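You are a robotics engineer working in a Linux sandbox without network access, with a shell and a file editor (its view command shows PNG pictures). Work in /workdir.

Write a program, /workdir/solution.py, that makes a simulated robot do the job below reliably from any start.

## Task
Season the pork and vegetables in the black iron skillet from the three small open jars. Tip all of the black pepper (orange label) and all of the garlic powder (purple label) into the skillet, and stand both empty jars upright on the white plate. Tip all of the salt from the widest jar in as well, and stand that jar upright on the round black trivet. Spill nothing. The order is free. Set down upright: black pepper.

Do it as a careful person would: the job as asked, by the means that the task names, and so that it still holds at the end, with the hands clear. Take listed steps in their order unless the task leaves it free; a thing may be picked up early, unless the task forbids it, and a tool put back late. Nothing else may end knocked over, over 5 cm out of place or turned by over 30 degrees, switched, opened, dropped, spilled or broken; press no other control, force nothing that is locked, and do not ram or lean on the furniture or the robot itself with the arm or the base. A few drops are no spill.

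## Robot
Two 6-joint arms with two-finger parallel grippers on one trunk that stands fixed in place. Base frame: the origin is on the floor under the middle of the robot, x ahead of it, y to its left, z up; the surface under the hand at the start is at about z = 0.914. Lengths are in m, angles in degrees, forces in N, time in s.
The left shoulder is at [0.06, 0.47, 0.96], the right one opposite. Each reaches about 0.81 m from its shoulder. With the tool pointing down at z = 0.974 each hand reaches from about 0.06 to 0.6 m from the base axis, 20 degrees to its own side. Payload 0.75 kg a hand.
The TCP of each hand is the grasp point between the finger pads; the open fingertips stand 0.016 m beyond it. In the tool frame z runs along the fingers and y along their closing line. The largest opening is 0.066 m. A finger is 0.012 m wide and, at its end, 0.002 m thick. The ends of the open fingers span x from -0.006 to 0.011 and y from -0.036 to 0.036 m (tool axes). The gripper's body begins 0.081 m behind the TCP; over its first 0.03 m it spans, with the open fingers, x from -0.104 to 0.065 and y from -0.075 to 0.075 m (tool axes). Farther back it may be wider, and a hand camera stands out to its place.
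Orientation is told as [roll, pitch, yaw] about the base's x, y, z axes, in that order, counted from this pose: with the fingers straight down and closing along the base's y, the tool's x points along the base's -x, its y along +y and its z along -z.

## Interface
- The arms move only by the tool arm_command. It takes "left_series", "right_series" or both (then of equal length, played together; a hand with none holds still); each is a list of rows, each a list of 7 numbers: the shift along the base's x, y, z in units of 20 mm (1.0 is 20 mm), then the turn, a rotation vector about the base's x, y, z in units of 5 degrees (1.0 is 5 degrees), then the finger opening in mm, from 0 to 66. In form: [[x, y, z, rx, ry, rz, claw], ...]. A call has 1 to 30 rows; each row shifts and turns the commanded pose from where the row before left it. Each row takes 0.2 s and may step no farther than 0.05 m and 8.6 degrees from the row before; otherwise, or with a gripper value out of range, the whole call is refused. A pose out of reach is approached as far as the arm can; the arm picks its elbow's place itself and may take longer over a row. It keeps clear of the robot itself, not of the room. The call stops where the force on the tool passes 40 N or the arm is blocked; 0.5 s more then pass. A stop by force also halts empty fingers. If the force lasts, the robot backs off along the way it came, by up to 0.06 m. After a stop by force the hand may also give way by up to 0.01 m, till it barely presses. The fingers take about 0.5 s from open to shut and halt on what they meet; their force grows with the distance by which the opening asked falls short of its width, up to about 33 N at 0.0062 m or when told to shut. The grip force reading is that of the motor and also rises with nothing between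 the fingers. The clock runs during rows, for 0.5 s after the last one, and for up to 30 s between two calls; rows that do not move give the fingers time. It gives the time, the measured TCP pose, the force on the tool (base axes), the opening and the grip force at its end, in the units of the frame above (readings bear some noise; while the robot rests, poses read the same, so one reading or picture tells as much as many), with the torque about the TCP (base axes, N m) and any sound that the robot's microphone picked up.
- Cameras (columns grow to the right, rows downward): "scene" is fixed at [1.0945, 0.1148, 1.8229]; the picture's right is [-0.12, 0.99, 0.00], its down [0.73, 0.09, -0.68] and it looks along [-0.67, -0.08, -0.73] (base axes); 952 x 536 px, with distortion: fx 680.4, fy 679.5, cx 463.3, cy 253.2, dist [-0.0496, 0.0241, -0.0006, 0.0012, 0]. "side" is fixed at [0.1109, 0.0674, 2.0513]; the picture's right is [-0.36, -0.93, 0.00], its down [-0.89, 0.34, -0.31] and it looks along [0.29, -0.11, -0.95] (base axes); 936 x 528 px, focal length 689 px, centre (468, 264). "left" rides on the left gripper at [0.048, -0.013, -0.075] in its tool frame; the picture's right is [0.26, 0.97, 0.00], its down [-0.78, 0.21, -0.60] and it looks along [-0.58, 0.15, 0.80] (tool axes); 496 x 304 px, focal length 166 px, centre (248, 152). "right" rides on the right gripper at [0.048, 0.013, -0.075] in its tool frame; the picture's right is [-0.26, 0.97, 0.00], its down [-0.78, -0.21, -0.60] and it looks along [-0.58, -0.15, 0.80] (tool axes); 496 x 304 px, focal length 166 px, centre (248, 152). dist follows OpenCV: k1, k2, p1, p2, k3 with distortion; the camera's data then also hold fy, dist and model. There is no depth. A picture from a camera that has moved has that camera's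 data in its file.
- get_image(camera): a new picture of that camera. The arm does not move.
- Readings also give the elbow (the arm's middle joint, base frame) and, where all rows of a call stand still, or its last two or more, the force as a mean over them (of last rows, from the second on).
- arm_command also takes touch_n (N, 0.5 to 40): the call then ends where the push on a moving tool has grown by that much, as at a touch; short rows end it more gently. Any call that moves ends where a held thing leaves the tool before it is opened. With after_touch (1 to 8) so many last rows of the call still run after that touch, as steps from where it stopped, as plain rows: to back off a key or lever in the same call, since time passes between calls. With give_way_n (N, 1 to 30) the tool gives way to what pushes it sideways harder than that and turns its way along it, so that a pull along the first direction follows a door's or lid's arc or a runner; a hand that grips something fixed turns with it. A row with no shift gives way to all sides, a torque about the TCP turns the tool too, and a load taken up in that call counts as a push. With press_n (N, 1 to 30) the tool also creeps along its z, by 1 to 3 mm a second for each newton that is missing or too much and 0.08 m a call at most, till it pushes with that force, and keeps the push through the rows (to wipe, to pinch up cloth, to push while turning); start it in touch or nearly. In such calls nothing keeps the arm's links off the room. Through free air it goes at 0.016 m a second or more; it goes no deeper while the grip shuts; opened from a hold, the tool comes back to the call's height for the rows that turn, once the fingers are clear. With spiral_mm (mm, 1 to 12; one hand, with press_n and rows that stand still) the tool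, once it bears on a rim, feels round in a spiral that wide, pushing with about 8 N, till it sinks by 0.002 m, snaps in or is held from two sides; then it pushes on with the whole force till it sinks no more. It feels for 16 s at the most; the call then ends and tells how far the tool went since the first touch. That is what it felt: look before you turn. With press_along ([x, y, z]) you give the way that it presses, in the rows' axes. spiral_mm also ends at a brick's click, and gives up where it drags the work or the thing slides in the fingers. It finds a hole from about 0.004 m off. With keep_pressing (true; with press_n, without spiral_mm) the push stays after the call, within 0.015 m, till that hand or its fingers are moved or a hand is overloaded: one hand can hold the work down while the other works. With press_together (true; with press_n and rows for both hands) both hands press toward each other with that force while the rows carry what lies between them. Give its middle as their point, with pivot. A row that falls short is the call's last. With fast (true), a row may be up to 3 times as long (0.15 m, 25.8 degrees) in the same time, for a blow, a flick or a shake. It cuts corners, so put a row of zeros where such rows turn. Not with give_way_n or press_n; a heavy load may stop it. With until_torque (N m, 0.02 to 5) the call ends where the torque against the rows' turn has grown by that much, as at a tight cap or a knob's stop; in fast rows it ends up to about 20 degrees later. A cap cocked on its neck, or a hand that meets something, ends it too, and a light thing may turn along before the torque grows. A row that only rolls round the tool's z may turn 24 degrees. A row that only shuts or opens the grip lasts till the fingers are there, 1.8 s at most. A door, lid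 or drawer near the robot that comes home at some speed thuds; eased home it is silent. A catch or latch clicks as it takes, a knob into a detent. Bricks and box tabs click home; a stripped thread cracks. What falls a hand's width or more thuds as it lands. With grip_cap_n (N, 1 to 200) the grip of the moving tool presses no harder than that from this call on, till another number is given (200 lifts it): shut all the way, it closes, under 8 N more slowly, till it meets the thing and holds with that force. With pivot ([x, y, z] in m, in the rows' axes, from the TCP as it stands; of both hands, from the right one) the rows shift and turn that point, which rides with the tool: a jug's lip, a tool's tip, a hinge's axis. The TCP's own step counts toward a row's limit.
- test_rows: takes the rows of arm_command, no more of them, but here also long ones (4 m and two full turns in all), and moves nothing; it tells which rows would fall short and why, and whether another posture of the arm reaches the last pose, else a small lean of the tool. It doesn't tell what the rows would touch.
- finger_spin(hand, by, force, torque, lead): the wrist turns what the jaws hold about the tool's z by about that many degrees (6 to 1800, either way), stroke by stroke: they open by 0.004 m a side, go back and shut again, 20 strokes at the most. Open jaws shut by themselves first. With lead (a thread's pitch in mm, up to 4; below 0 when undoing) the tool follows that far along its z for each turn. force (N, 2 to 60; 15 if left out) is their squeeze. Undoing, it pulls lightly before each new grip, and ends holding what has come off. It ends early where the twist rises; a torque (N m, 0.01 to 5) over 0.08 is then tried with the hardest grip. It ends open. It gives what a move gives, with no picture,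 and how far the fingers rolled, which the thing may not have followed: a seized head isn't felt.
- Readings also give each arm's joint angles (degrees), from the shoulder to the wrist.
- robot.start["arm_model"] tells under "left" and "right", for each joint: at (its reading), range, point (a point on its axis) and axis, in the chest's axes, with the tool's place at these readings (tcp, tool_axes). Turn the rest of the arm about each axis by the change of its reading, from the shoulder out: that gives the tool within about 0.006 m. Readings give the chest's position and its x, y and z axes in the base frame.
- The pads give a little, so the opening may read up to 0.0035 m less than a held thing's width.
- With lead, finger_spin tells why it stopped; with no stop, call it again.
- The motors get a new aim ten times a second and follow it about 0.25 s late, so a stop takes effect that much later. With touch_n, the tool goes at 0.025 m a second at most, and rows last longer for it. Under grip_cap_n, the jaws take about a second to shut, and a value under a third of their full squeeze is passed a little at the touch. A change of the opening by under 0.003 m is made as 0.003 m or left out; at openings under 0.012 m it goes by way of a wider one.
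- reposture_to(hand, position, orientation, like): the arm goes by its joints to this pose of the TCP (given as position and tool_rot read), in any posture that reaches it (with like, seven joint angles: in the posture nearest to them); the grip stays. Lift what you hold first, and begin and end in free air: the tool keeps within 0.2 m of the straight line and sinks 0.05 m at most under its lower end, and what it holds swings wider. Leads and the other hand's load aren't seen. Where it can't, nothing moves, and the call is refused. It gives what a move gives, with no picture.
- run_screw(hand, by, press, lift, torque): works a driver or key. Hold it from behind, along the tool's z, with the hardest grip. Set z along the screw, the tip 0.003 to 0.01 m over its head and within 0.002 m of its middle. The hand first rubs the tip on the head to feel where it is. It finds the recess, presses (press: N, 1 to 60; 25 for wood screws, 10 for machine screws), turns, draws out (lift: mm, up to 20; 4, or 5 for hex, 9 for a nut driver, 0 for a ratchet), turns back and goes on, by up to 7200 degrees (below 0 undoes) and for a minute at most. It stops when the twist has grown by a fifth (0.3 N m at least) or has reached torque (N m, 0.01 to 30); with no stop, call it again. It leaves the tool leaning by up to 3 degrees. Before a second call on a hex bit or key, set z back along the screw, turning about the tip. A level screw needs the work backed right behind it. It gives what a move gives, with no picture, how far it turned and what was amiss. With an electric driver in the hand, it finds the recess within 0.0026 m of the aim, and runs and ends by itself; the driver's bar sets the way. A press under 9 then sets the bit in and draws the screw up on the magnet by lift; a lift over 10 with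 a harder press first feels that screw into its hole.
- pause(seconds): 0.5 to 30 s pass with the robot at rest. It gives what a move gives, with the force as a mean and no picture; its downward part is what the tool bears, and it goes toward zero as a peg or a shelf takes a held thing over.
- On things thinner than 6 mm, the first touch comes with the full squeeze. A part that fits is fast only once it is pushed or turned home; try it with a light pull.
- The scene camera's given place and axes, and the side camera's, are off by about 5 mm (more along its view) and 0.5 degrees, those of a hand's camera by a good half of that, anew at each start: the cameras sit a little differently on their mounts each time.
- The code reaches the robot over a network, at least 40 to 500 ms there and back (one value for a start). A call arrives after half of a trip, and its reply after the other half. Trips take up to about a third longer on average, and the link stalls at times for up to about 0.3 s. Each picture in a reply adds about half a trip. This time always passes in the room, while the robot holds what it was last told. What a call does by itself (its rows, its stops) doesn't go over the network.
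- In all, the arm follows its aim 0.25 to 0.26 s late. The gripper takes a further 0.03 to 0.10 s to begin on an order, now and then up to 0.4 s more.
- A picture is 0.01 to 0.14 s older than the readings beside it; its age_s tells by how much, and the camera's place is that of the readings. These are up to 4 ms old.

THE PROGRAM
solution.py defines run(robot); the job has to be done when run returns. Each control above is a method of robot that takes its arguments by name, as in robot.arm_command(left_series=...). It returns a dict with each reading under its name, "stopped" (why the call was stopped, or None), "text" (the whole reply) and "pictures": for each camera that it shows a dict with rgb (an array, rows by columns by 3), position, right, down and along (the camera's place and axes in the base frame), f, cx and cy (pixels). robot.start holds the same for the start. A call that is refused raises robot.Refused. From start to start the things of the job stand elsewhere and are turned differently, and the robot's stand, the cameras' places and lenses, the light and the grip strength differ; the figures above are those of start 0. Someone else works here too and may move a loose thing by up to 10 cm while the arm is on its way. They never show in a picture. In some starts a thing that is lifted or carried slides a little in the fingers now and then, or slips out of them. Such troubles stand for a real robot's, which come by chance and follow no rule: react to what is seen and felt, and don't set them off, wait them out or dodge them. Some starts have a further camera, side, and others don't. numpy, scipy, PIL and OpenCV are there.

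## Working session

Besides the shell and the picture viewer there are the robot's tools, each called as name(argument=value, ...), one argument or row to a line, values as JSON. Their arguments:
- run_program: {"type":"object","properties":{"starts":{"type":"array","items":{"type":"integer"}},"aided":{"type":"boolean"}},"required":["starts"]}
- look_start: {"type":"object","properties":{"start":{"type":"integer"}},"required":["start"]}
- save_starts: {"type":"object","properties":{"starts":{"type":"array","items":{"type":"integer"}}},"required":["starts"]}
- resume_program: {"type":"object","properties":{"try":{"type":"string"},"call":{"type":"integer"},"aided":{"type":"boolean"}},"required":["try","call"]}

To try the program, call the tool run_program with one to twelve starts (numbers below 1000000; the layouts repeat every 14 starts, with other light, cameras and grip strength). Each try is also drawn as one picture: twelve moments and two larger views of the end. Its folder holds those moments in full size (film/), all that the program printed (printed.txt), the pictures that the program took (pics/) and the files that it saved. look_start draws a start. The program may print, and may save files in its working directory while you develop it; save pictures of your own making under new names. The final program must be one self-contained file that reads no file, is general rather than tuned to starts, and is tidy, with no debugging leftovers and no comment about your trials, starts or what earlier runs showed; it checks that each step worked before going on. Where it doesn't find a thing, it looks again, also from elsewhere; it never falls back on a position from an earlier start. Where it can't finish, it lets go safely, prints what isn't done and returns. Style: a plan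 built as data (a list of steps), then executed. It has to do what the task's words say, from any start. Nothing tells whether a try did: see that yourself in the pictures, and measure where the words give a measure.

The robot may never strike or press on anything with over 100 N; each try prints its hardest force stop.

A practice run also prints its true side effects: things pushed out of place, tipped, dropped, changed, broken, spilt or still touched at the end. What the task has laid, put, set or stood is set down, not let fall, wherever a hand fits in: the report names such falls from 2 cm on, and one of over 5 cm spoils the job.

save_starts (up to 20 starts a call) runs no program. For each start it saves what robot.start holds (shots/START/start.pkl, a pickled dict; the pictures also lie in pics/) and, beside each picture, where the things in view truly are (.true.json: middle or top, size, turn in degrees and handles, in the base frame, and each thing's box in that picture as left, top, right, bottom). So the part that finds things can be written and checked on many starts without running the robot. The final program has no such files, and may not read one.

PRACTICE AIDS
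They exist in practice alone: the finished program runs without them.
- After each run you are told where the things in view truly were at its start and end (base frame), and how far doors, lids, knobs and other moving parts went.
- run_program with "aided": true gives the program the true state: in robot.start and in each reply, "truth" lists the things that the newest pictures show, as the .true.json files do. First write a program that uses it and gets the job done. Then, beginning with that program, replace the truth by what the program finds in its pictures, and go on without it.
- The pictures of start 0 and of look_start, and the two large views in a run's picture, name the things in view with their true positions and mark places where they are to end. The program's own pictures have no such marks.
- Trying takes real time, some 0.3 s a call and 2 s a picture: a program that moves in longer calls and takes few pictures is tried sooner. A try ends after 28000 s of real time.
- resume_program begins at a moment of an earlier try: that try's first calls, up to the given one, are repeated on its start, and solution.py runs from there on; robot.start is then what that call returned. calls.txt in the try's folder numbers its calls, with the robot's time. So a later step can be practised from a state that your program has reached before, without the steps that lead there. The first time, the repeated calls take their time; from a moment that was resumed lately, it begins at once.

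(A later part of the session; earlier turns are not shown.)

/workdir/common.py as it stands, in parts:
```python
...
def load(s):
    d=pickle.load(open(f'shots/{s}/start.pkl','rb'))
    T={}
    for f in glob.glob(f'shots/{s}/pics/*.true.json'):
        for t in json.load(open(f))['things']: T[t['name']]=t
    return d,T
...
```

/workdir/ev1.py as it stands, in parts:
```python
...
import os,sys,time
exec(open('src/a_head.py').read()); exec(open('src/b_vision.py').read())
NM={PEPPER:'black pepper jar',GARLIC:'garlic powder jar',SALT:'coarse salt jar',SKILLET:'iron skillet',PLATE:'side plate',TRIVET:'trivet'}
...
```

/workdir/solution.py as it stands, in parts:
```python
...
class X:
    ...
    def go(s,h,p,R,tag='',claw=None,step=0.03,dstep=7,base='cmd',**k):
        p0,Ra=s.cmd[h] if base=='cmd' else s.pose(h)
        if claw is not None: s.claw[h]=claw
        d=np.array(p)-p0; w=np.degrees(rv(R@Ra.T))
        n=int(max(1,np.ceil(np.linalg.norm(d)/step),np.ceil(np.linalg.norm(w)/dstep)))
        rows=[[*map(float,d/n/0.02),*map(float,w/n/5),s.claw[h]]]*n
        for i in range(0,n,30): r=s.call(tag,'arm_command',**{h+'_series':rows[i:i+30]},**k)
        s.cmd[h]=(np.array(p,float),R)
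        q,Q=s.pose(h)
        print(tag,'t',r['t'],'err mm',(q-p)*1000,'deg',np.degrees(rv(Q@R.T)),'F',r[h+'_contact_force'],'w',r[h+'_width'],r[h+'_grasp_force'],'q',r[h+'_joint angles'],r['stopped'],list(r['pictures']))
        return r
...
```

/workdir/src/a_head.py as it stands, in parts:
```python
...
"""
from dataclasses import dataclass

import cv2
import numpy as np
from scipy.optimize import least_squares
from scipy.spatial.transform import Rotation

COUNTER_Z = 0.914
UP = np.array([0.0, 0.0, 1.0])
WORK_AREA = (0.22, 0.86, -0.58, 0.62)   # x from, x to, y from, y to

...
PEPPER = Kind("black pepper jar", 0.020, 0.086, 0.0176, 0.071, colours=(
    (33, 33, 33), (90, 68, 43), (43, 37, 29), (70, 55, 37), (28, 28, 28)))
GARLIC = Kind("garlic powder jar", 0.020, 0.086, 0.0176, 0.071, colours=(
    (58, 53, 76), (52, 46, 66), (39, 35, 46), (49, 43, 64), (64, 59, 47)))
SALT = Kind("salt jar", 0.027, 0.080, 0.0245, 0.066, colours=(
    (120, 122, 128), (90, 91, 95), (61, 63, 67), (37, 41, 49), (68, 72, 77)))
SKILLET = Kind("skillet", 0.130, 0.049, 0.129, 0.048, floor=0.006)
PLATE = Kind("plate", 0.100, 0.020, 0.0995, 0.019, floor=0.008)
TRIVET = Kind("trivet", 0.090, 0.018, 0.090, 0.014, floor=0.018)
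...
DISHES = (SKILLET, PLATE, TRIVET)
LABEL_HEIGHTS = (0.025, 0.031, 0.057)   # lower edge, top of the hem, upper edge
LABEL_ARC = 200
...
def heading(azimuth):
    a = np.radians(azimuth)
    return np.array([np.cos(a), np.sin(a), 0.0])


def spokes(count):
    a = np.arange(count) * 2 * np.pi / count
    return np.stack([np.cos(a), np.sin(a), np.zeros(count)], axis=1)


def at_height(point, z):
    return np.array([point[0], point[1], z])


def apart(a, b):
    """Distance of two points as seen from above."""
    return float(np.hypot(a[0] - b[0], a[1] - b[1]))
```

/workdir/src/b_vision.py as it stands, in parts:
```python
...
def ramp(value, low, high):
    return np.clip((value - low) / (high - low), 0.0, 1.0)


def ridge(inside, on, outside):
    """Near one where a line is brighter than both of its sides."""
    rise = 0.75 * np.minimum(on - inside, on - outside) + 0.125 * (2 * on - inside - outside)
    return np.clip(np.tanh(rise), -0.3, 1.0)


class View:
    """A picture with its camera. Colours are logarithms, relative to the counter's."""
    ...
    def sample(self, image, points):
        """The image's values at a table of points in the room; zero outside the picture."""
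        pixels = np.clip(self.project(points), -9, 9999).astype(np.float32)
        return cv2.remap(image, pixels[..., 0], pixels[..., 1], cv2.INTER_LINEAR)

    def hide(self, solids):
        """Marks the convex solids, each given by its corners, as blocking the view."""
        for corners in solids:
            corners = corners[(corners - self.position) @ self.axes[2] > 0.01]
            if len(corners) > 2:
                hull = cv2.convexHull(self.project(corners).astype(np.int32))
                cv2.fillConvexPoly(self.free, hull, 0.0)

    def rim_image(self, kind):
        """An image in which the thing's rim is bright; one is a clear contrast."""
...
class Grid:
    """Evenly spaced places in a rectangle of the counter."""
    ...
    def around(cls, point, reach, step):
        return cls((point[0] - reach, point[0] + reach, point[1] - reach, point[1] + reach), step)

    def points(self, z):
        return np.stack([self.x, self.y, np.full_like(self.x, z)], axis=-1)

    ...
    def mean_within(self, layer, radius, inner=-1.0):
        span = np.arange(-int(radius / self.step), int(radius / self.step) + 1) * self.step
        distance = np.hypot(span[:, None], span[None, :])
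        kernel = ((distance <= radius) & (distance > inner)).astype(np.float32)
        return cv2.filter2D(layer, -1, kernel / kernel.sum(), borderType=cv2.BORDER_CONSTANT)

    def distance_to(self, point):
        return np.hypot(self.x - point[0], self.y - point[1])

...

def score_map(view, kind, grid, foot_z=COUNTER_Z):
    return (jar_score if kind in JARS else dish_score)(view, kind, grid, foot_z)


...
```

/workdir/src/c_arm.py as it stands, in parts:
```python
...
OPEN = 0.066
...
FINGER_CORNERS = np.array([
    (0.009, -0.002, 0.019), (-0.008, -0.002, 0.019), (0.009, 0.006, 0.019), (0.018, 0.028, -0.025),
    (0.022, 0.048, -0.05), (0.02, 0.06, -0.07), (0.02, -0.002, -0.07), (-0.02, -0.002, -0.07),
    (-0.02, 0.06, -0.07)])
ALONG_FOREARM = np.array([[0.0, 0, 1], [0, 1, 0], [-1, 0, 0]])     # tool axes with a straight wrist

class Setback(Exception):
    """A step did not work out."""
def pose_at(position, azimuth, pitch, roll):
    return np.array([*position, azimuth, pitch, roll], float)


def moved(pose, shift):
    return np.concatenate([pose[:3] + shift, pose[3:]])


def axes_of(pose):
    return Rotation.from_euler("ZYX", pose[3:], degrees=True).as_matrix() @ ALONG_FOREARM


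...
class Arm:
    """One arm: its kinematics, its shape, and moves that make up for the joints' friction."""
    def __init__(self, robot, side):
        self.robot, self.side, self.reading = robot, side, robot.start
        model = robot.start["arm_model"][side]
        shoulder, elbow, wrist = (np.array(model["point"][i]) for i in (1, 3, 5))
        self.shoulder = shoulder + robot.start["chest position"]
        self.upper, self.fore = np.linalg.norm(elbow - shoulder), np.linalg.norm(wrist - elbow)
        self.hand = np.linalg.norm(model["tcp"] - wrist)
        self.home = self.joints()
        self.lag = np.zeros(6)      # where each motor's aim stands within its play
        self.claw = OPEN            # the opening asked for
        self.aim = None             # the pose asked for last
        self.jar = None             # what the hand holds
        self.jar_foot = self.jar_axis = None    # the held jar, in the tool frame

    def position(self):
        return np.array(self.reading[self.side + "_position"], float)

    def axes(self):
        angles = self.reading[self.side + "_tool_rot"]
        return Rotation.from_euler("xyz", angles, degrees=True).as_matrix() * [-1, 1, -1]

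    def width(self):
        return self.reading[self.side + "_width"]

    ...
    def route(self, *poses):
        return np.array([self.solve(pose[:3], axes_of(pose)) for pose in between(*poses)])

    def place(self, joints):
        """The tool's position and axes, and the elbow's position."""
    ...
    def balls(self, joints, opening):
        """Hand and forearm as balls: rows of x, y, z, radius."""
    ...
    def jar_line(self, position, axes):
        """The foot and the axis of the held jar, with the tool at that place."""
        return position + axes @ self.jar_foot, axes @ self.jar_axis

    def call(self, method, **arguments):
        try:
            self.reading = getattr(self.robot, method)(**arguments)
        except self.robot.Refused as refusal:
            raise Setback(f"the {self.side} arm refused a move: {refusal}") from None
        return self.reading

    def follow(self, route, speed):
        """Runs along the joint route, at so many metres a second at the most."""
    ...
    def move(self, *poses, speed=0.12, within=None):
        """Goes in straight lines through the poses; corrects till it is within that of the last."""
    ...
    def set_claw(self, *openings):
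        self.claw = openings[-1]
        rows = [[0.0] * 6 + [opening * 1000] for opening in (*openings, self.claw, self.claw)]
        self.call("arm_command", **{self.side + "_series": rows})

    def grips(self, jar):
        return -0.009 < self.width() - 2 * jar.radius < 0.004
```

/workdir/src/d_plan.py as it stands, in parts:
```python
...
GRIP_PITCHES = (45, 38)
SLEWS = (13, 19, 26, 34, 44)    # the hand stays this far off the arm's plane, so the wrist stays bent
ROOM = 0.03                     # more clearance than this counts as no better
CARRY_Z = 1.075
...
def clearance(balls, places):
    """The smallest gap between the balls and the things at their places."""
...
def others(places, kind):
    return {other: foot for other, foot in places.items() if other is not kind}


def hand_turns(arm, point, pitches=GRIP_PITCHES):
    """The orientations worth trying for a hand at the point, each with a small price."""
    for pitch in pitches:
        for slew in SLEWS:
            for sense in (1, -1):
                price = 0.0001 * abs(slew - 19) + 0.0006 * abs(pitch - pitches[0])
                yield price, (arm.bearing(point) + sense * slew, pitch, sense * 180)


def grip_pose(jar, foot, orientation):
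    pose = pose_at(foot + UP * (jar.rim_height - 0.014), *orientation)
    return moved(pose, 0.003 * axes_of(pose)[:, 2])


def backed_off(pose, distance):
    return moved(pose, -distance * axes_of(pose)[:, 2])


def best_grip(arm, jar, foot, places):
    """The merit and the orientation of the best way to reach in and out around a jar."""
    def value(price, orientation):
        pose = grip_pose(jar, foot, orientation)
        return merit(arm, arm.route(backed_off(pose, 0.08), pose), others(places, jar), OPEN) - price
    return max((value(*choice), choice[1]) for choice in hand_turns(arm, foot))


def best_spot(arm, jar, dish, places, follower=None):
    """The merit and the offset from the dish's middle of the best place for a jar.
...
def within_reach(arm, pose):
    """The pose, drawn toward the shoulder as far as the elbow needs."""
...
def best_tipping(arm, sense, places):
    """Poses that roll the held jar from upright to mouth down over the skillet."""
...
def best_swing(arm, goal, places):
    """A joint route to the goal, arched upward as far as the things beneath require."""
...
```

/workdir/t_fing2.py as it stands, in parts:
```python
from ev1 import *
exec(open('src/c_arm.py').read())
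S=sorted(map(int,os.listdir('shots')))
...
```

```bash
cd /workdir; python3 - <<'E'
s=open('src/a_head.py').read()
s=s.replace("from scipy.optimize import least_squares\n","")
s=s.replace("from dataclasses import dataclass\n","from collections import Counter, deque\nfrom dataclasses import dataclass\nfrom itertools import product\n")
s=s.replace("WORK_AREA = (0.22, 0.86, -0.58, 0.62)","WORK_AREA = (0.22, 0.88, -0.60, 0.64)")
s=s.replace("LABEL_HEIGHTS =","DESTINATION = {PEPPER: PLATE, GARLIC: PLATE, SALT: TRIVET}\nLABEL_HEIGHTS =")
open('src/a_head.py','w').write(s)

s=open('src/b_vision.py').read()
i=s.index("def score_map(")
s=s[:i]+'''def least_evidence(kind):
    return 0.2 if kind is SALT else 0.3 if kind in JARS else 0.4


def locate(views, kind, foot_z, taken, near=None, reach=0.14):
    """The foot of the thing by the views' joint evidence, or None if they don't show it.

    It is sought near its last place or all over the counter, but not where the taken
    places leave no room for it. A last place that is blocked from view stays valid.
    """
    step, margin = (0.002, 0.03) if kind in JARS else (0.004, kind.radius + 0.01)
    grid = Grid(WORK_AREA, step) if near is None else Grid.around(near, reach + margin, step)
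    allowed = grid.x > WORK_AREA[0] + kind.radius
    for other, foot in taken.items():
        if not (kind in JARS and other in (PLATE, TRIVET)):
            allowed &= grid.distance_to(foot) > 0.75 * (kind.radius + other.radius)
    scores = [(jar_score if kind in JARS else dish_score)(view, kind, grid, foot_z) * allowed
              for view in views]
    heights = (0.02, kind.rim_height) if kind in JARS else (kind.rim_height,)
    sights = [ramp(grid.mean_within(np.mean([view.sample(view.free, grid.points(foot_z + height))
                                             for height in heights], axis=0), kind.radius), 0.2, 0.8)
              for view in views]
    slack = cv2.getStructuringElement(cv2.MORPH_ELLIPSE, (2 * int(0.012 / step) + 1,) * 2)
    joint = (sum(sight * cv2.dilate(score, slack) for sight, score in zip(sights, scores))
             / np.maximum(sum(sights), 1))
    if near is not None:
        stayed = grid.distance_to(near) < 0.02
        joint = np.where(stayed, 1.2 * joint + 1.5 * least_evidence(kind) * ramp(-sum(sights), -1, 0),
                         joint * (grid.distance_to(near) < reach))
    rough, evidence = grid.best(joint)
    if evidence < least_evidence(kind):
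        return None
    spots = [grid.best(score * (grid.distance_to(rough) < 0.028)) for score in scores]
    spots = [(spot, score ** 2) for spot, score in spots if score > least_evidence(kind)]
    if not spots:
        return near if near is not None and apart(near, rough) < 0.02 else at_height(rough, foot_z)
    return at_height(np.average([s for s, _ in spots], axis=0, weights=[w for _, w in spots]), foot_z)


def fit_rim(view, kind, centre, reach, rise, axes=np.eye(3)):
    """Finds the middle of the thing's rim in space, its distance told by its size.

    The search goes so far sideways (reach) and along the rim's axis (rise) from the given
    centre; the rim lies in the plane of the first two axes. Gives the middle and a score.
    """
    image, circle = view.rim_image(kind), spokes(48) @ axes.T
    steps = (-0.003, -0.0008, 0.0008, 0.003) if kind in JARS else (-0.003, -0.001, 0.001, 0.003)
    for count in (max(int(reach / 0.0012), 4), 4, 4):
        across, along = np.linspace(-reach, reach, 2 * count + 1), np.linspace(-rise, rise, 9)
        sight = centre - view.position
        shifts = np.stack(np.meshgrid(across, across, along), axis=-1).reshape(-1, 3)
        centres = (centre + shifts[:, :2] @ axes[:, :2].T
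                   + shifts[:, 2:] * sight / (sight @ axes[:, 2]))
        rings = [centres[:, None] + circle * (kind.rim_radius + step) for step in steps]
        seen = view.sample(view.free, rings[-1]) > 0.99
        inside, inner, outer, outside = (view.sample(image, ring) / 2 for ring in rings)
        if kind in JARS:
            contrast = (ridge(inside, inner, outside) + ridge(inside, outer, outside)) / 2
        else:
            contrast = np.tanh((inside + inner - outer - outside) / 2)
        score = (contrast * seen).sum(axis=1) / np.maximum(seen.sum(axis=1), 0.35 * len(circle))
        centre = centres[np.argmax(score)]
        reach, rise = 1.3 * reach / count, rise / 3
    return centre, float(score.max())
'''
open('src/b_vision.py','w').write(s)

s=open('src/c_arm.py').read()
s=s.replace('''ALONG_FOREARM = np''','''FINGER_EDGE = np.linspace((-0.0188, 0.0055, -0.03), (-0.0052, 0.0013, 0.01), 20)   # toward the gap
CUBE = np.array(list(product((-1, 1), repeat=3)))
ALONG_FOREARM = np''')
s=s.replace('''        self.jar_foot = self.jar_axis = None    # the held jar, in the tool frame
''','''        self.jar_foot = self.jar_axis = None    # the held jar, in the tool frame
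        self.camera_errors = []     # how far the hand camera was seen to sit off its given place
''')
s=s.replace('''    def width(self):''','''    def pose(self):
        angles = Rotation.from_matrix(self.axes() @ ALONG_FOREARM.T).as_euler("ZYX", degrees=True)
        return pose_at(self.position(), *angles)

    def width(self):''')
s=s.replace('''    def call(self, method''','''    def solids(self):
        """The corners of convex solids that cover the whole arm."""
        joints = self.joints()
        upper_arm = np.vstack([end + 0.035 * CUBE for end in (self.shoulder, self.place(joints)[2])])
        return [upper_arm] + [ball[:3] + ball[3] * CUBE for ball in self.balls(joints, self.width())]

    def on_finger(self, points, sense):
        """Where points given for a finger lie in the room."""
        return self.position() + (points + [0, self.width() / 2, 0]) * [1, sense, 1] @ self.axes().T

    def look(self):
        """A view from the hand camera, its place corrected by how it sees the open fingers."""
        view = View(self.robot.get_image(camera=self.side)["pictures"][self.side])
        if self.width() > OPEN - 0.002:
            span = np.arange(-0.007, 0.0071, 0.00035)
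            shifts = np.array(list(product(span, span, [0.0])))
            contrasts = []
            for sense in (1, -1):
                gap, finger = (view.sample(view.light, self.on_finger(FINGER_EDGE + [0, out, 0], sense)
                                           + (shifts @ self.axes().T)[:, None]) for out in (-0.0008, 0.0008))
                contrasts.append(np.tanh(gap - finger).mean(axis=1))
            best = np.argmax(np.sum(contrasts, axis=0))
            if min(contrast[best] for contrast in contrasts) > 0.4:
                self.camera_errors.append(-shifts[best])
        if self.camera_errors:
            view.position += self.axes() @ np.median(self.camera_errors, axis=0)
        view.hide([self.on_finger(FINGER_CORNERS, sense) for sense in (1, -1)])
        return view

    def call(self, method''')
open('src/c_arm.py','w').write(s)

s=open('src/d_plan.py').read()
s=s.replace('''def hand_turns(arm, point, pitches=GRIP_PITCHES):
    """The orientations worth trying for a hand at the point, each with a small price."""
    for pitch in pitches:
        for slew in SLEWS:
            for sense in (1, -1):
                price = 0.0001 * abs(slew - 19) + 0.0006 * abs(pitch - pitches[0])
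                yield price, (arm.bearing(point) + sense * slew, pitch, sense * 180)
''','''def slew_sense(arm):
    """To which side of the arm's plane the hand points."""
    return 1 if np.cross(heading(arm.bearing(arm.position())), arm.axes()[:, 2])[2] > 0 else -1


def hand_turns(arm, jar, point):
    """The orientations worth trying for a hand at the jar there, each with a small price."""
    held = arm.jar is jar
    pitches = (np.degrees(np.arcsin(-arm.jar_axis[2])),) if held else GRIP_PITCHES
    for pitch, slew, sense in product(pitches, SLEWS, (1, -1)):
        price = (0.0001 * abs(slew - 19) + 0.0006 * abs(pitch - pitches[0])
                 + 0.005 * (held and sense != slew_sense(arm)))
        yield price, (arm.bearing(point) + sense * slew, pitch, sense * 180)
''')
s=s.replace("for choice in hand_turns(arm, foot))","for choice in hand_turns(arm, jar, foot))")
open('src/d_plan.py','w').write(s)
E
cat > src/e_job.py <<'E'


# ---------------------------------------------------------------- the job

MOVED = 0.035       # a thing seen this far from its place on the map has been moved
LOOKOUTS = ((-35, 0.38), (0, 0.38), (-35, 0.52), (0, 0.52))     # left arm's bearing, distance
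TRIES = 6           # setbacks allowed for each jar


class Job:
    """The steps of the job, and the map of the counter that they share."""

    def __init__(self, robot):
        self.robot = robot
        self.arms = [Arm(robot, "left"), Arm(robot, "right")]
        self.cameras = [name for name in robot.start["pictures"] if name not in ("left", "right")]
        self.places = {}        # the foot of each thing that stands on the counter
        self.origins = {}       # where each jar was taken from
        self.hands = {}         # the arm that serves each jar
        self.emptied, self.stood = set(), set()

    # ------------------------------------------------------------ finding things

    def fixed_views(self):
        views = [View(self.robot.get_image(camera=name)["pictures"][name]) for name in self.cameras]
        for view, arm in product(views, self.arms):
            view.hide(arm.solids())
        return views

    def ground_under(self, point):
        """The height at which a jar stands at that point."""
        for dish in (PLATE, TRIVET):
            if dish in self.places and apart(point, self.places[dish]) < dish.radius:
                return COUNTER_Z + dish.floor
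        return COUNTER_Z

    def enter(self, kind, foot):
        self.places[kind] = at_height(foot, self.ground_under(foot) if kind in JARS else COUNTER_Z)

    def update_map(self):
        """Brings the map up to date by the fixed cameras; a thing that is gone leaves it."""
        views, old, self.places = self.fixed_views(), self.places, {}
        for kind in (PLATE, SKILLET, TRIVET, GARLIC, PEPPER, SALT):
            if any(arm.jar is kind for arm in self.arms):
                continue
            foot = None
            if kind in old:
                foot = locate(views, kind, old[kind][2], self.places, old[kind])
            if foot is None:
                foot = locate(views, kind, COUNTER_Z, self.places)
            if foot is not None:
                self.enter(kind, foot)

    def need(self, *kinds):
        """Makes sure that the things are on the map, if need be by looking from elsewhere."""
        def missing():
            return [kind for kind in kinds if kind not in self.places]

        self.update_map()
        if missing():
            for arm in self.arms:
                if arm.jar is None:
                    self.park(arm)
            self.update_map()
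        for (arm, sense), (bearing, distance) in product(zip(self.arms, (1, -1)), LOOKOUTS):
            if missing() and arm.jar is None:
                point = at_height(arm.shoulder + distance * heading(sense * bearing), 1.17)
                self.swing(arm, pose_at(point, sense * (bearing + 25), 50, sense * 180))
                view = arm.look()
                for kind in missing():
                    foot = locate([view], kind, COUNTER_Z, self.places)
                    if foot is not None:
                        self.enter(kind, foot)
                if not missing() or (bearing, distance) == LOOKOUTS[-1]:
                    self.park(arm)
        if missing():
            raise Setback("not found: " + ", ".join(kind.name for kind in missing()))

    def sight(self, arm, kind, foot, reach=None):
        """The thing's foot as the hand camera sees it, close to the given one or within reach."""
        view = arm.look()
        if arm.jar is not None:
            held, axis = arm.jar_line(arm.position(), arm.axes())
            view.hide([np.vstack([held + axis * height + spokes(12) * (arm.jar.radius + 0.003)
                                  for height in (0.0, arm.jar.rim_height)])])
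        if reach is not None:
            taken = {other: place for other, place in others(self.places, kind).items()
                     if other is SKILLET or (other in JARS) == (kind in JARS)}
            foot = locate([view], kind, foot[2], taken, foot, reach)
        if foot is not None:
            rim, score = fit_rim(view, kind, foot + UP * kind.rim_height, 0.016, 0.016)
            if score > 0.25:
                return rim - UP * kind.rim_height
        raise Setback(f"the hand camera does not see the {kind.name} where it was")

    def confirm(self, arm, kind):
        """The thing's foot as the hand camera sees it, provided that it has not been moved."""
        foot = self.sight(arm, kind, self.places[kind], reach=0.14)
        if apart(foot, self.places[kind]) > MOVED:
            self.enter(kind, foot)
            raise Setback(f"the {kind.name} has been moved")
        return foot

    def feel_held(self, arm):
        """Learns from the hand camera where the jar now sits in the fingers."""
        foot, axis = arm.jar_line(arm.position(), arm.axes())
        across = arm.axes()[:, 1]
        ring_axes = np.column_stack([np.cross(across, axis), across, axis])
        expected = foot + axis * arm.jar.rim_height
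        rim, score = fit_rim(arm.look(), arm.jar, expected, 0.012, 0.016, ring_axes)
        if score > 0.2:
            arm.jar_foot = arm.jar_foot + arm.axes().T @ (rim - expected)
        return score > 0.2

    # ------------------------------------------------------------ moving

    def swing(self, arm, pose):
        """Goes by the joints to a pose high above the things."""
        arm.follow(best_swing(arm, arm.route(pose)[0], self.places), 0.15 if arm.jar else 0.22)
        arm.aim = pose

    def rise(self, arm):
        """Takes the hand up clear of the things; open fingers first draw back."""
        pose = arm.aim = arm.pose()
        if pose[2] < CARRY_Z - 0.02:
            way = [backed_off(pose, 0.05)] if arm.jar is None else []
            top = (way or [pose])[0]
            arm.move(*way, within_reach(arm, moved(top, UP * (CARRY_Z - top[2]))), speed=0.08)

    def park(self, arm):
        if np.abs(arm.joints() - arm.home).max() > 0.1:
            self.rise(arm)
            arm.follow(best_swing(arm, arm.home, self.places), 0.22)

    def lower_and_release(self, arm, pose):
        """Lowers the jar from just above the pose till it bears on something, and lets go."""
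        arm.move(moved(pose, UP * 0.014), speed=0.05, within=0.003)
        for _ in range(12):
            arm.move(moved(arm.aim, -UP * 0.003), speed=0.02)
            if arm.position()[2] - arm.aim[2] > 0.004:
                break
        else:
            raise Setback(f"the {arm.jar.name} met nothing to stand on")
        jar, foot = arm.jar, arm.jar_line(arm.position(), arm.axes())[0]
        arm.jar = None
        arm.set_claw(2 * jar.radius, 2 * jar.radius + 0.006, OPEN)
        arm.aim = arm.pose()
        arm.move(backed_off(arm.aim, 0.065), speed=0.06)
        return foot

    # ------------------------------------------------------------ steps

    def take(self, jar):
        """Grips the jar, guided by the hand camera, and lifts it."""
        arm = self.hands[jar]
        self.need(jar)
        orientation = best_grip(arm, jar, self.places[jar], self.places)[1]
        hover = moved(backed_off(grip_pose(jar, self.places[jar], orientation), 0.065), UP * 0.06)
        self.swing(arm, within_reach(arm, hover))
        if arm.width() < OPEN - 0.002:
            arm.set_claw(OPEN)
        foot = self.confirm(arm, jar)
        for distance, within in ((0.07, 0.006), (0.048, 0.002), (0.0, 0.003)):
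            for _ in range(3):
                aimed_at = foot
                arm.move(backed_off(grip_pose(jar, foot, orientation), distance),
                         speed=0.05 + distance / 2, within=within)
                foot = self.sight(arm, jar, foot)
                if apart(foot, aimed_at) < 0.003 + distance / 14:
                    break
        arm.set_claw(2 * jar.radius + 0.006, 2 * jar.radius, 0.0)
        if not arm.grips(jar):
            raise Setback(f"the fingers missed the {jar.name}")
        arm.jar, self.origins[jar] = jar, self.places.pop(jar)
        arm.jar_axis = arm.axes().T @ UP
        arm.jar_foot = arm.axes().T @ (foot - arm.position()) * [1, 0, 1]
        self.rise(arm)
        self.feel_held(arm)

    def tip(self, jar):
        """Rolls the jar mouth down over the skillet, and rights it again when it is empty."""
        arm = self.hands[jar]
        self.need(SKILLET)
        sense = slew_sense(arm)
        self.swing(arm, best_tipping(arm, sense, self.places)[0])
        foot = self.confirm(arm, SKILLET)
        poses = best_tipping(arm, sense, {**self.places, SKILLET: at_height(
            (foot + self.places[SKILLET]) / 2, COUNTER_Z)})
        arm.move(*poses[:3], speed=0.08, within=0.008)
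        arm.move(*poses[3:], speed=0.04)
        arm.call("pause", seconds=2.0)
        arm.move(*poses[-2::-1], speed=0.08)
        self.emptied.add(jar)

    def stand(self, jar):
        """Sets the jar down on its dish and checks that it stands upright there."""
        arm, dish = self.hands[jar], DESTINATION[jar]
        self.need(dish)
        follower = next((other for other in JARS if other is not jar and other not in self.stood
                         and DESTINATION[other] is dish and other in self.places), None)
        offset = best_spot(arm, jar, dish, self.places, follower)[1] + UP * dish.floor
        orientation = best_grip(arm, jar, self.places[dish] + offset, self.places)[1]

        def standing_on(middle):
            pose = pose_at(middle + offset, *orientation)
            return moved(pose, -axes_of(pose) @ arm.jar_foot)

        self.swing(arm, within_reach(arm, moved(standing_on(self.places[dish]), UP * 0.1)))
        self.feel_held(arm)
        middle = self.confirm(arm, dish)
        arm.move(moved(standing_on(at_height(middle, COUNTER_Z)), UP * 0.035), speed=0.08, within=0.005)
        middle = at_height(self.sight(arm, dish, middle), COUNTER_Z)
        foot = self.lower_and_release(arm, standing_on(middle))
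        self.enter(jar, self.places[dish] + offset)
        foot = self.sight(arm, jar, foot)
        if apart(foot, middle) > dish.radius - jar.radius - 0.01:
            raise Setback(f"the {jar.name} does not stand well on the {dish.name}")
        self.stood.add(jar)
        self.rise(arm)

    def withdraw(self, jar):
        """Takes the jar's arm back to where it started."""
        self.park(self.hands[jar])

    def put_back(self, jar):
        """Stands a jar that cannot be finished on a free place close to where it came from."""
        arm = self.hands[jar]
        self.update_map()
        spots = [self.origins[jar] + spoke * distance for distance in (0.0, 0.05, 0.1) for spoke in spokes(8)]
        spot = max(spots, key=lambda foot: min(clearance(np.array([[*foot, jar.radius]]), self.places), ROOM))
        pose = pose_at(spot, *best_grip(arm, jar, spot, self.places)[1])
        pose = moved(pose, -axes_of(pose) @ arm.jar_foot)
        self.swing(arm, within_reach(arm, moved(pose, UP * 0.1)))
        self.lower_and_release(arm, pose)
        self.enter(jar, spot)
        self.rise(arm)

    # ------------------------------------------------------------ plan

    def plan(self):
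        """The steps for all three jars. Each goes to the nearer arm; the plate's jars in the
        order that leaves the hand the most room."""
        self.need(*JARS, *DISHES)
        places = self.places
        for jar in JARS:
            self.hands[jar] = min(self.arms, key=lambda arm: max(
                apart(arm.shoulder, places[kind]) for kind in (jar, DESTINATION[jar])))

        def ease(order):
            arm = self.hands[order[0]]
            return min(best_grip(arm, order[0], places[order[0]], places)[0],
                       best_spot(arm, order[0], PLATE, places, order[1])[0])

        order = [*max((PEPPER, GARLIC), (GARLIC, PEPPER), key=ease), SALT]
        steps = []
        for jar, following in zip(order, order[1:] + [None]):
            steps += [("take", jar), ("tip", jar), ("stand", jar)]
            if self.hands.get(following) is not self.hands[jar]:
                steps.append(("withdraw", jar))
        return steps

    def recover(self, jar):
        """Frees the hand after a setback."""
        arm = self.hands[jar]
        try:
            if arm.jar is None:
                arm.set_claw(OPEN)
            self.rise(arm)
        except Setback as setback:
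            print(f"while freeing the hand: {setback}")

    def execute(self, plan):
        """Runs the steps. A failed one is tried again, after a new grip if the jar is not held."""
        steps, setbacks = deque(plan), Counter()
        while steps:
            action, jar = steps.popleft()
            try:
                getattr(self, action)(jar)
            except Setback as setback:
                print(f"{action} {jar.name}: {setback}")
                self.recover(jar)
                setbacks[jar] += 1
                held = self.hands[jar].jar is jar
                if setbacks[jar] < TRIES:
                    again = [] if action == "take" else [(action, jar)]
                    if not held and action != "withdraw":
                        again.insert(0, ("take", jar))
                else:
                    steps = deque(step for step in steps if step[1] is not jar or step[0] == "withdraw")
                    again = [("put_back", jar)] if held and setbacks[jar] < 2 * TRIES else []
                steps.extendleft(reversed(again))

    def report(self):
        undone = [f"the {jar.name} is not emptied" for jar in JARS if jar not in self.emptied]
        undone += [f"the {jar.name} does not stand on the {DESTINATION[jar].name}"
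                   for jar in JARS if jar not in self.stood]
        print("Not done: " + "; ".join(undone) if undone else "All three jars are emptied and stand in place.")


def run(robot):
    job = Job(robot)
    try:
        job.execute(job.plan())
    except Setback as setback:
        print(setback)
    job.report()
E
cat > src/z_dev.py <<'E'


# ---- development wrapper
import pickle as _pk, time as _tm, sys as _sys, traceback as _tb
np.set_printoptions(precision=4, suppress=True, linewidth=200)
_OUT = []; _LOG = []; _TR = {}
_NM = {PEPPER:'black pepper jar',GARLIC:'garlic powder jar',SALT:'coarse salt jar',SKILLET:'iron skillet',PLATE:'side plate',TRIVET:'trivet'}
def _P(*a): _OUT.append(' '.join(str(x) for x in a))
def _tag():
    f = _sys._getframe(2); n = []
    while f:
        if f.f_code.co_name not in ('run', '_run0', 'execute', 'call', 'w', '<listcomp>') and f.f_globals is globals(): n.append(f.f_code.co_name)
        f = f.f_back
    return '/'.join(n[::-1])
def _true(k):
    t = _TR.get(_NM[k])
    if t is None: return None
    return np.array([t['centre'][0] - (0.0625 if k is SKILLET else 0), t['centre'][1], t['foot_top_z'][0]])
class _Spy:
    def __init__(s, r):
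        s._r = r; s.start = r.start; s.Refused = r.Refused; s.n = 0
        _LOG.append(('start', r.start)); s.truth(r.start)
    def truth(s, rep):
        for t in rep.get('truth', []) or []:
            o = _TR.get(t['name'])
            if o and t['name'] in _NM.values() and (np.linalg.norm(np.subtract(o['centre'], t['centre'])) > 0.0015 or abs(o.get('tilt', 0) - t.get('tilt', 0)) > 1):
                _P('      TRUE', t['name'], t['centre'], 'tilt', t.get('tilt'))
            _TR[t['name']] = t
    def __getattr__(s, name):
        f = getattr(s._r, name)
        def w(**k):
            tag = _tag(); s.n += 1
            rep = f(**k); _LOG.append((tag, rep))
            if name == 'get_image': _P(s.n, tag, 'pic', k['camera'])
            else:
                h = 'left' if 'left_series' in k else 'right' if 'right_series' in k else None
                if h:
                    r = np.array(k[h + '_series'])
                    _P(s.n, tag, 't%.1f' % rep['t'], h[0], len(r), 'd', (r[:, :3].sum(0) * 20).round(1), 'at', np.array(rep[h + '_position']), 'F', rep[h + '_contact_force'], 'w', rep[h + '_width'], rep['stopped'] or '')
                    if 'sound' in rep['text'].lower() or 'heard' in rep['text'].lower(): _P('      SOUND', [l for l in rep['text'].split('\n') if 'sound' in l.lower() or 'heard' in l.lower()])
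            s.truth(rep)
            return rep
        return w
_fit0, _loc0, _run0, _print0 = fit_rim, locate, run, print
def fit_rim(view, kind, centre, *a):
    c, s = _fit0(view, kind, centre, *a); t = _true(kind)
    _P('      fit', kind.name, 's%.2f' % s, 'shift', ((c - centre) * 1000).round(1), 'err', None if t is None else ((c - UP * kind.rim_height - t) * 1000).round(1))
    return c, s
def locate(views, kind, *a, **k):
    f = _loc0(views, kind, *a, **k); t = _true(kind)
    if f is None or t is None or apart(f, t) > 0.015 or len(views) == 1:
        _P('      locate', kind.name, f, 'err', None if t is None or f is None else ((f - t) * 1000).round(0))
    return f
def print(*a):
    _P('>>>', *a); _print0(*a)
def run(robot):
    t0 = _tm.process_time()
    try: _run0(_Spy(robot))
    except Exception:
        _P(_tb.format_exc()); _print0(_tb.format_exc()[-600:])
    finally:
        _P('cpu', _tm.process_time() - t0)
        open('out.txt', 'w').write('\n'.join(_OUT) + '\n')
        _pk.dump(_LOG, open('log.pkl', 'wb'))
E
cat > build.sh <<'E'
#!/bin/sh
cd /workdir
cat src/a_head.py src/b_vision.py src/c_arm.py src/d_plan.py src/e_job.py > final.py
if [ "$1" = final ]; then cp final.py solution.py; else cat final.py src/z_dev.py > solution.py; fi
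python3 -m py_compile solution.py && wc -l solution.py
E
chmod +x build.sh; ./build.sh
cat > t_map.py <<'E'
from common import *
import os,sys,time
exec(open('final.py').read())
NM={PEPPER:'black pepper jar',GARLIC:'garlic powder jar',SALT:'coarse salt jar',SKILLET:'iron skillet',PLATE:'side plate',TRIVET:'trivet'}
class R:
    def get_image(s,camera): return s.start
S=sorted(map(int,os.listdir('shots')))
cams=sys.argv[1].split(',')
E=[]
for s in S:
    d,T=load(s); r=R(); r.start=d; j=Job(r); j.cameras=cams; t0=time.time(); j.update_map(); t1=time.time(); p1=dict(j.places); j.update_map()
    e=[apart(p[k],np.array(T[n]['centre'])-([0.0625,0,0] if k is SKILLET else 0))*1000 if k in p else -1 for p in(p1,j.places) for k,n in NM.items()]
    E.append(e)
    if max(e)>20 or min(e)<0: print(s,np.round(e),'%.1f %.1f'%(t1-t0,time.time()-t1))
print(cams,np.median(E,0).round(1),'%.1f %.1f'%(t1-t0,time.time()-t1))
E
(python3 t_map.py scene > v/m1.txt 2>&1 &) ; time python3 t_map.py scene,side; cat v/m1.txt
```

```text
1112 solution.py
9 [19. 15.  9. 10. 15. 12. 20. 13. 10. 11. 14. 11.] 8.7 1.4
['scene', 'side'] [5.6 5.2 6.1 5.7 6.2 5.9 5.4 5.1 6.  5.9 5.6 5.9] 8.7 2.0
4 [ 9. 11. 18. 13. 10. 23.  9. 11. 18. 13.  7. 23.] 4.2 1.0
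5 [24. 16.  6. 18. 21. 12. 24. 16.  6. 18. 23. 12.] 5.9 1.2
9 [30. 24. 16. 25. 26. 19. 30. 24. 16. 25. 24. 19.] 5.1 0.8
16 [27. 21. 14. 17. 20. 12. 26. 21. 14. 17. 22. 12.] 3.9 0.9
19 [13. 16. 16. 20. 13. 21. 13. 14. 17. 20. 16. 21.] 5.0 1.0
102 [21. 18. 13. 15. 18. 12. 22. 18. 14. 15. 18. 12.] 3.9 0.8
103 [14. 19. 24. 18. 16. 26. 15. 17. 26. 18. 14. 26.] 4.8 1.0
104 [14. 16. 27. 18. 14. 32. 14. 16. 27. 18. 17. 32.] 3.5 0.8
5003 [21. 15.  8. 18. 23. 12. 22. 17.  8. 18. 21. 12.] 4.0 1.0
['scene'] [ 7.4  6.   8.6  9.2  7.7 10.   8.2  6.   8.4  9.2  7.2 10. ] 4.4 1.0
real	6m41.953s
user	6m40.891s
sys	0m3.571s
```

run_program(
  starts=[5],
  aided=true,
)

```text
start 5: the program ran to its end; ended at 310 s after 123 calls; force stops 0; side effects: none; picture: runs/006_start5/film.png
truly, at the start (base frame, m): coarse salt jar middle [0.612, -0.306, 0.954], turned -109.0 degrees; iron skillet middle [0.573, -0.05, 0.945], turned 0.0 degrees; trivet middle [0.47, -0.33, 0.923], turned -91.0 degrees; garlic powder jar middle [0.612, 0.12, 0.957], turned 27.0 degrees; side plate middle [0.442, 0.233, 0.924], turned 78.0 degrees; black pepper jar middle [0.608, 0.351, 0.957], turned -29.0 degrees; oven mode dial middle [0.317, -0.68, 0.812], turned to 0.0 degrees (shut 0.0, open 270.0); rice glass middle [0.49, -0.8, 0.96], turned -90.0 degrees; rear left burner knob middle [0.669, -0.543, 0.925], turned to 0.0 degrees (shut 0.0, open 150.0)
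truly, at the end (base frame, m): coarse salt jar middle [0.472, -0.322, 0.972], turned -132.0 degrees; iron skillet middle [0.573, -0.05, 0.945], turned 0.0 degrees; trivet middle [0.47, -0.33, 0.923], turned -91.0 degrees; garlic powder jar middle [0.612, 0.12, 0.957], turned 27.0 degrees; side plate middle [0.442, 0.233, 0.924], turned 78.0 degrees; black pepper jar middle [0.463, 0.201, 0.963], turned -50.0 degrees; oven mode dial middle [0.317, -0.68, 0.812], turned to 0.0 degrees (shut 0.0, open 270.0); rice glass middle [0.49, -0.8, 0.96], turned -90.0 degrees; rear left burner knob middle [0.669, -0.543, 0.925], turned to 0.0 degrees (shut 0.0, open 150.0)
truly, parts that move: oven mode dial turns from 0 (shut) to 270 (open) degrees: 0 at the start, 0 to 0 on the way, 0 at the end; rear left burner knob turns from 0 (shut) to 150 (open) degrees: 0 at the start, 0 to 0 on the way, 0 at the end; pepper mill crank turns from 0 (shut) to 360 (open) degrees: 0 at the start, 0 to 0 on the way, 0 at the end; top drawer slides from 0 (shut) to 475 (open) mm: 0 at the start, 0 to 0 on the way, 0 at the end; front left burner knob turns from 0 (shut) to 150 (open) degrees: 0 at the start, 0 to 0 on the way, 0 at the end
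take garlic powder jar: the hand camera does not see the garlic powder jar where it was
take garlic powder jar: the hand camera does not see the garlic powder jar where it was
take garlic powder jar: the hand camera does not see the garlic powder jar where it was
take garlic powder jar: the hand camera does not see the garlic powder jar where it was
take garlic powder jar: the hand camera does not see the garlic powder jar where it was
take garlic powder jar: the hand camera does not see the garlic powder jar where it was
Not done: the garlic powder jar is not emptied; the garlic powder jar does not stand on the plate
```

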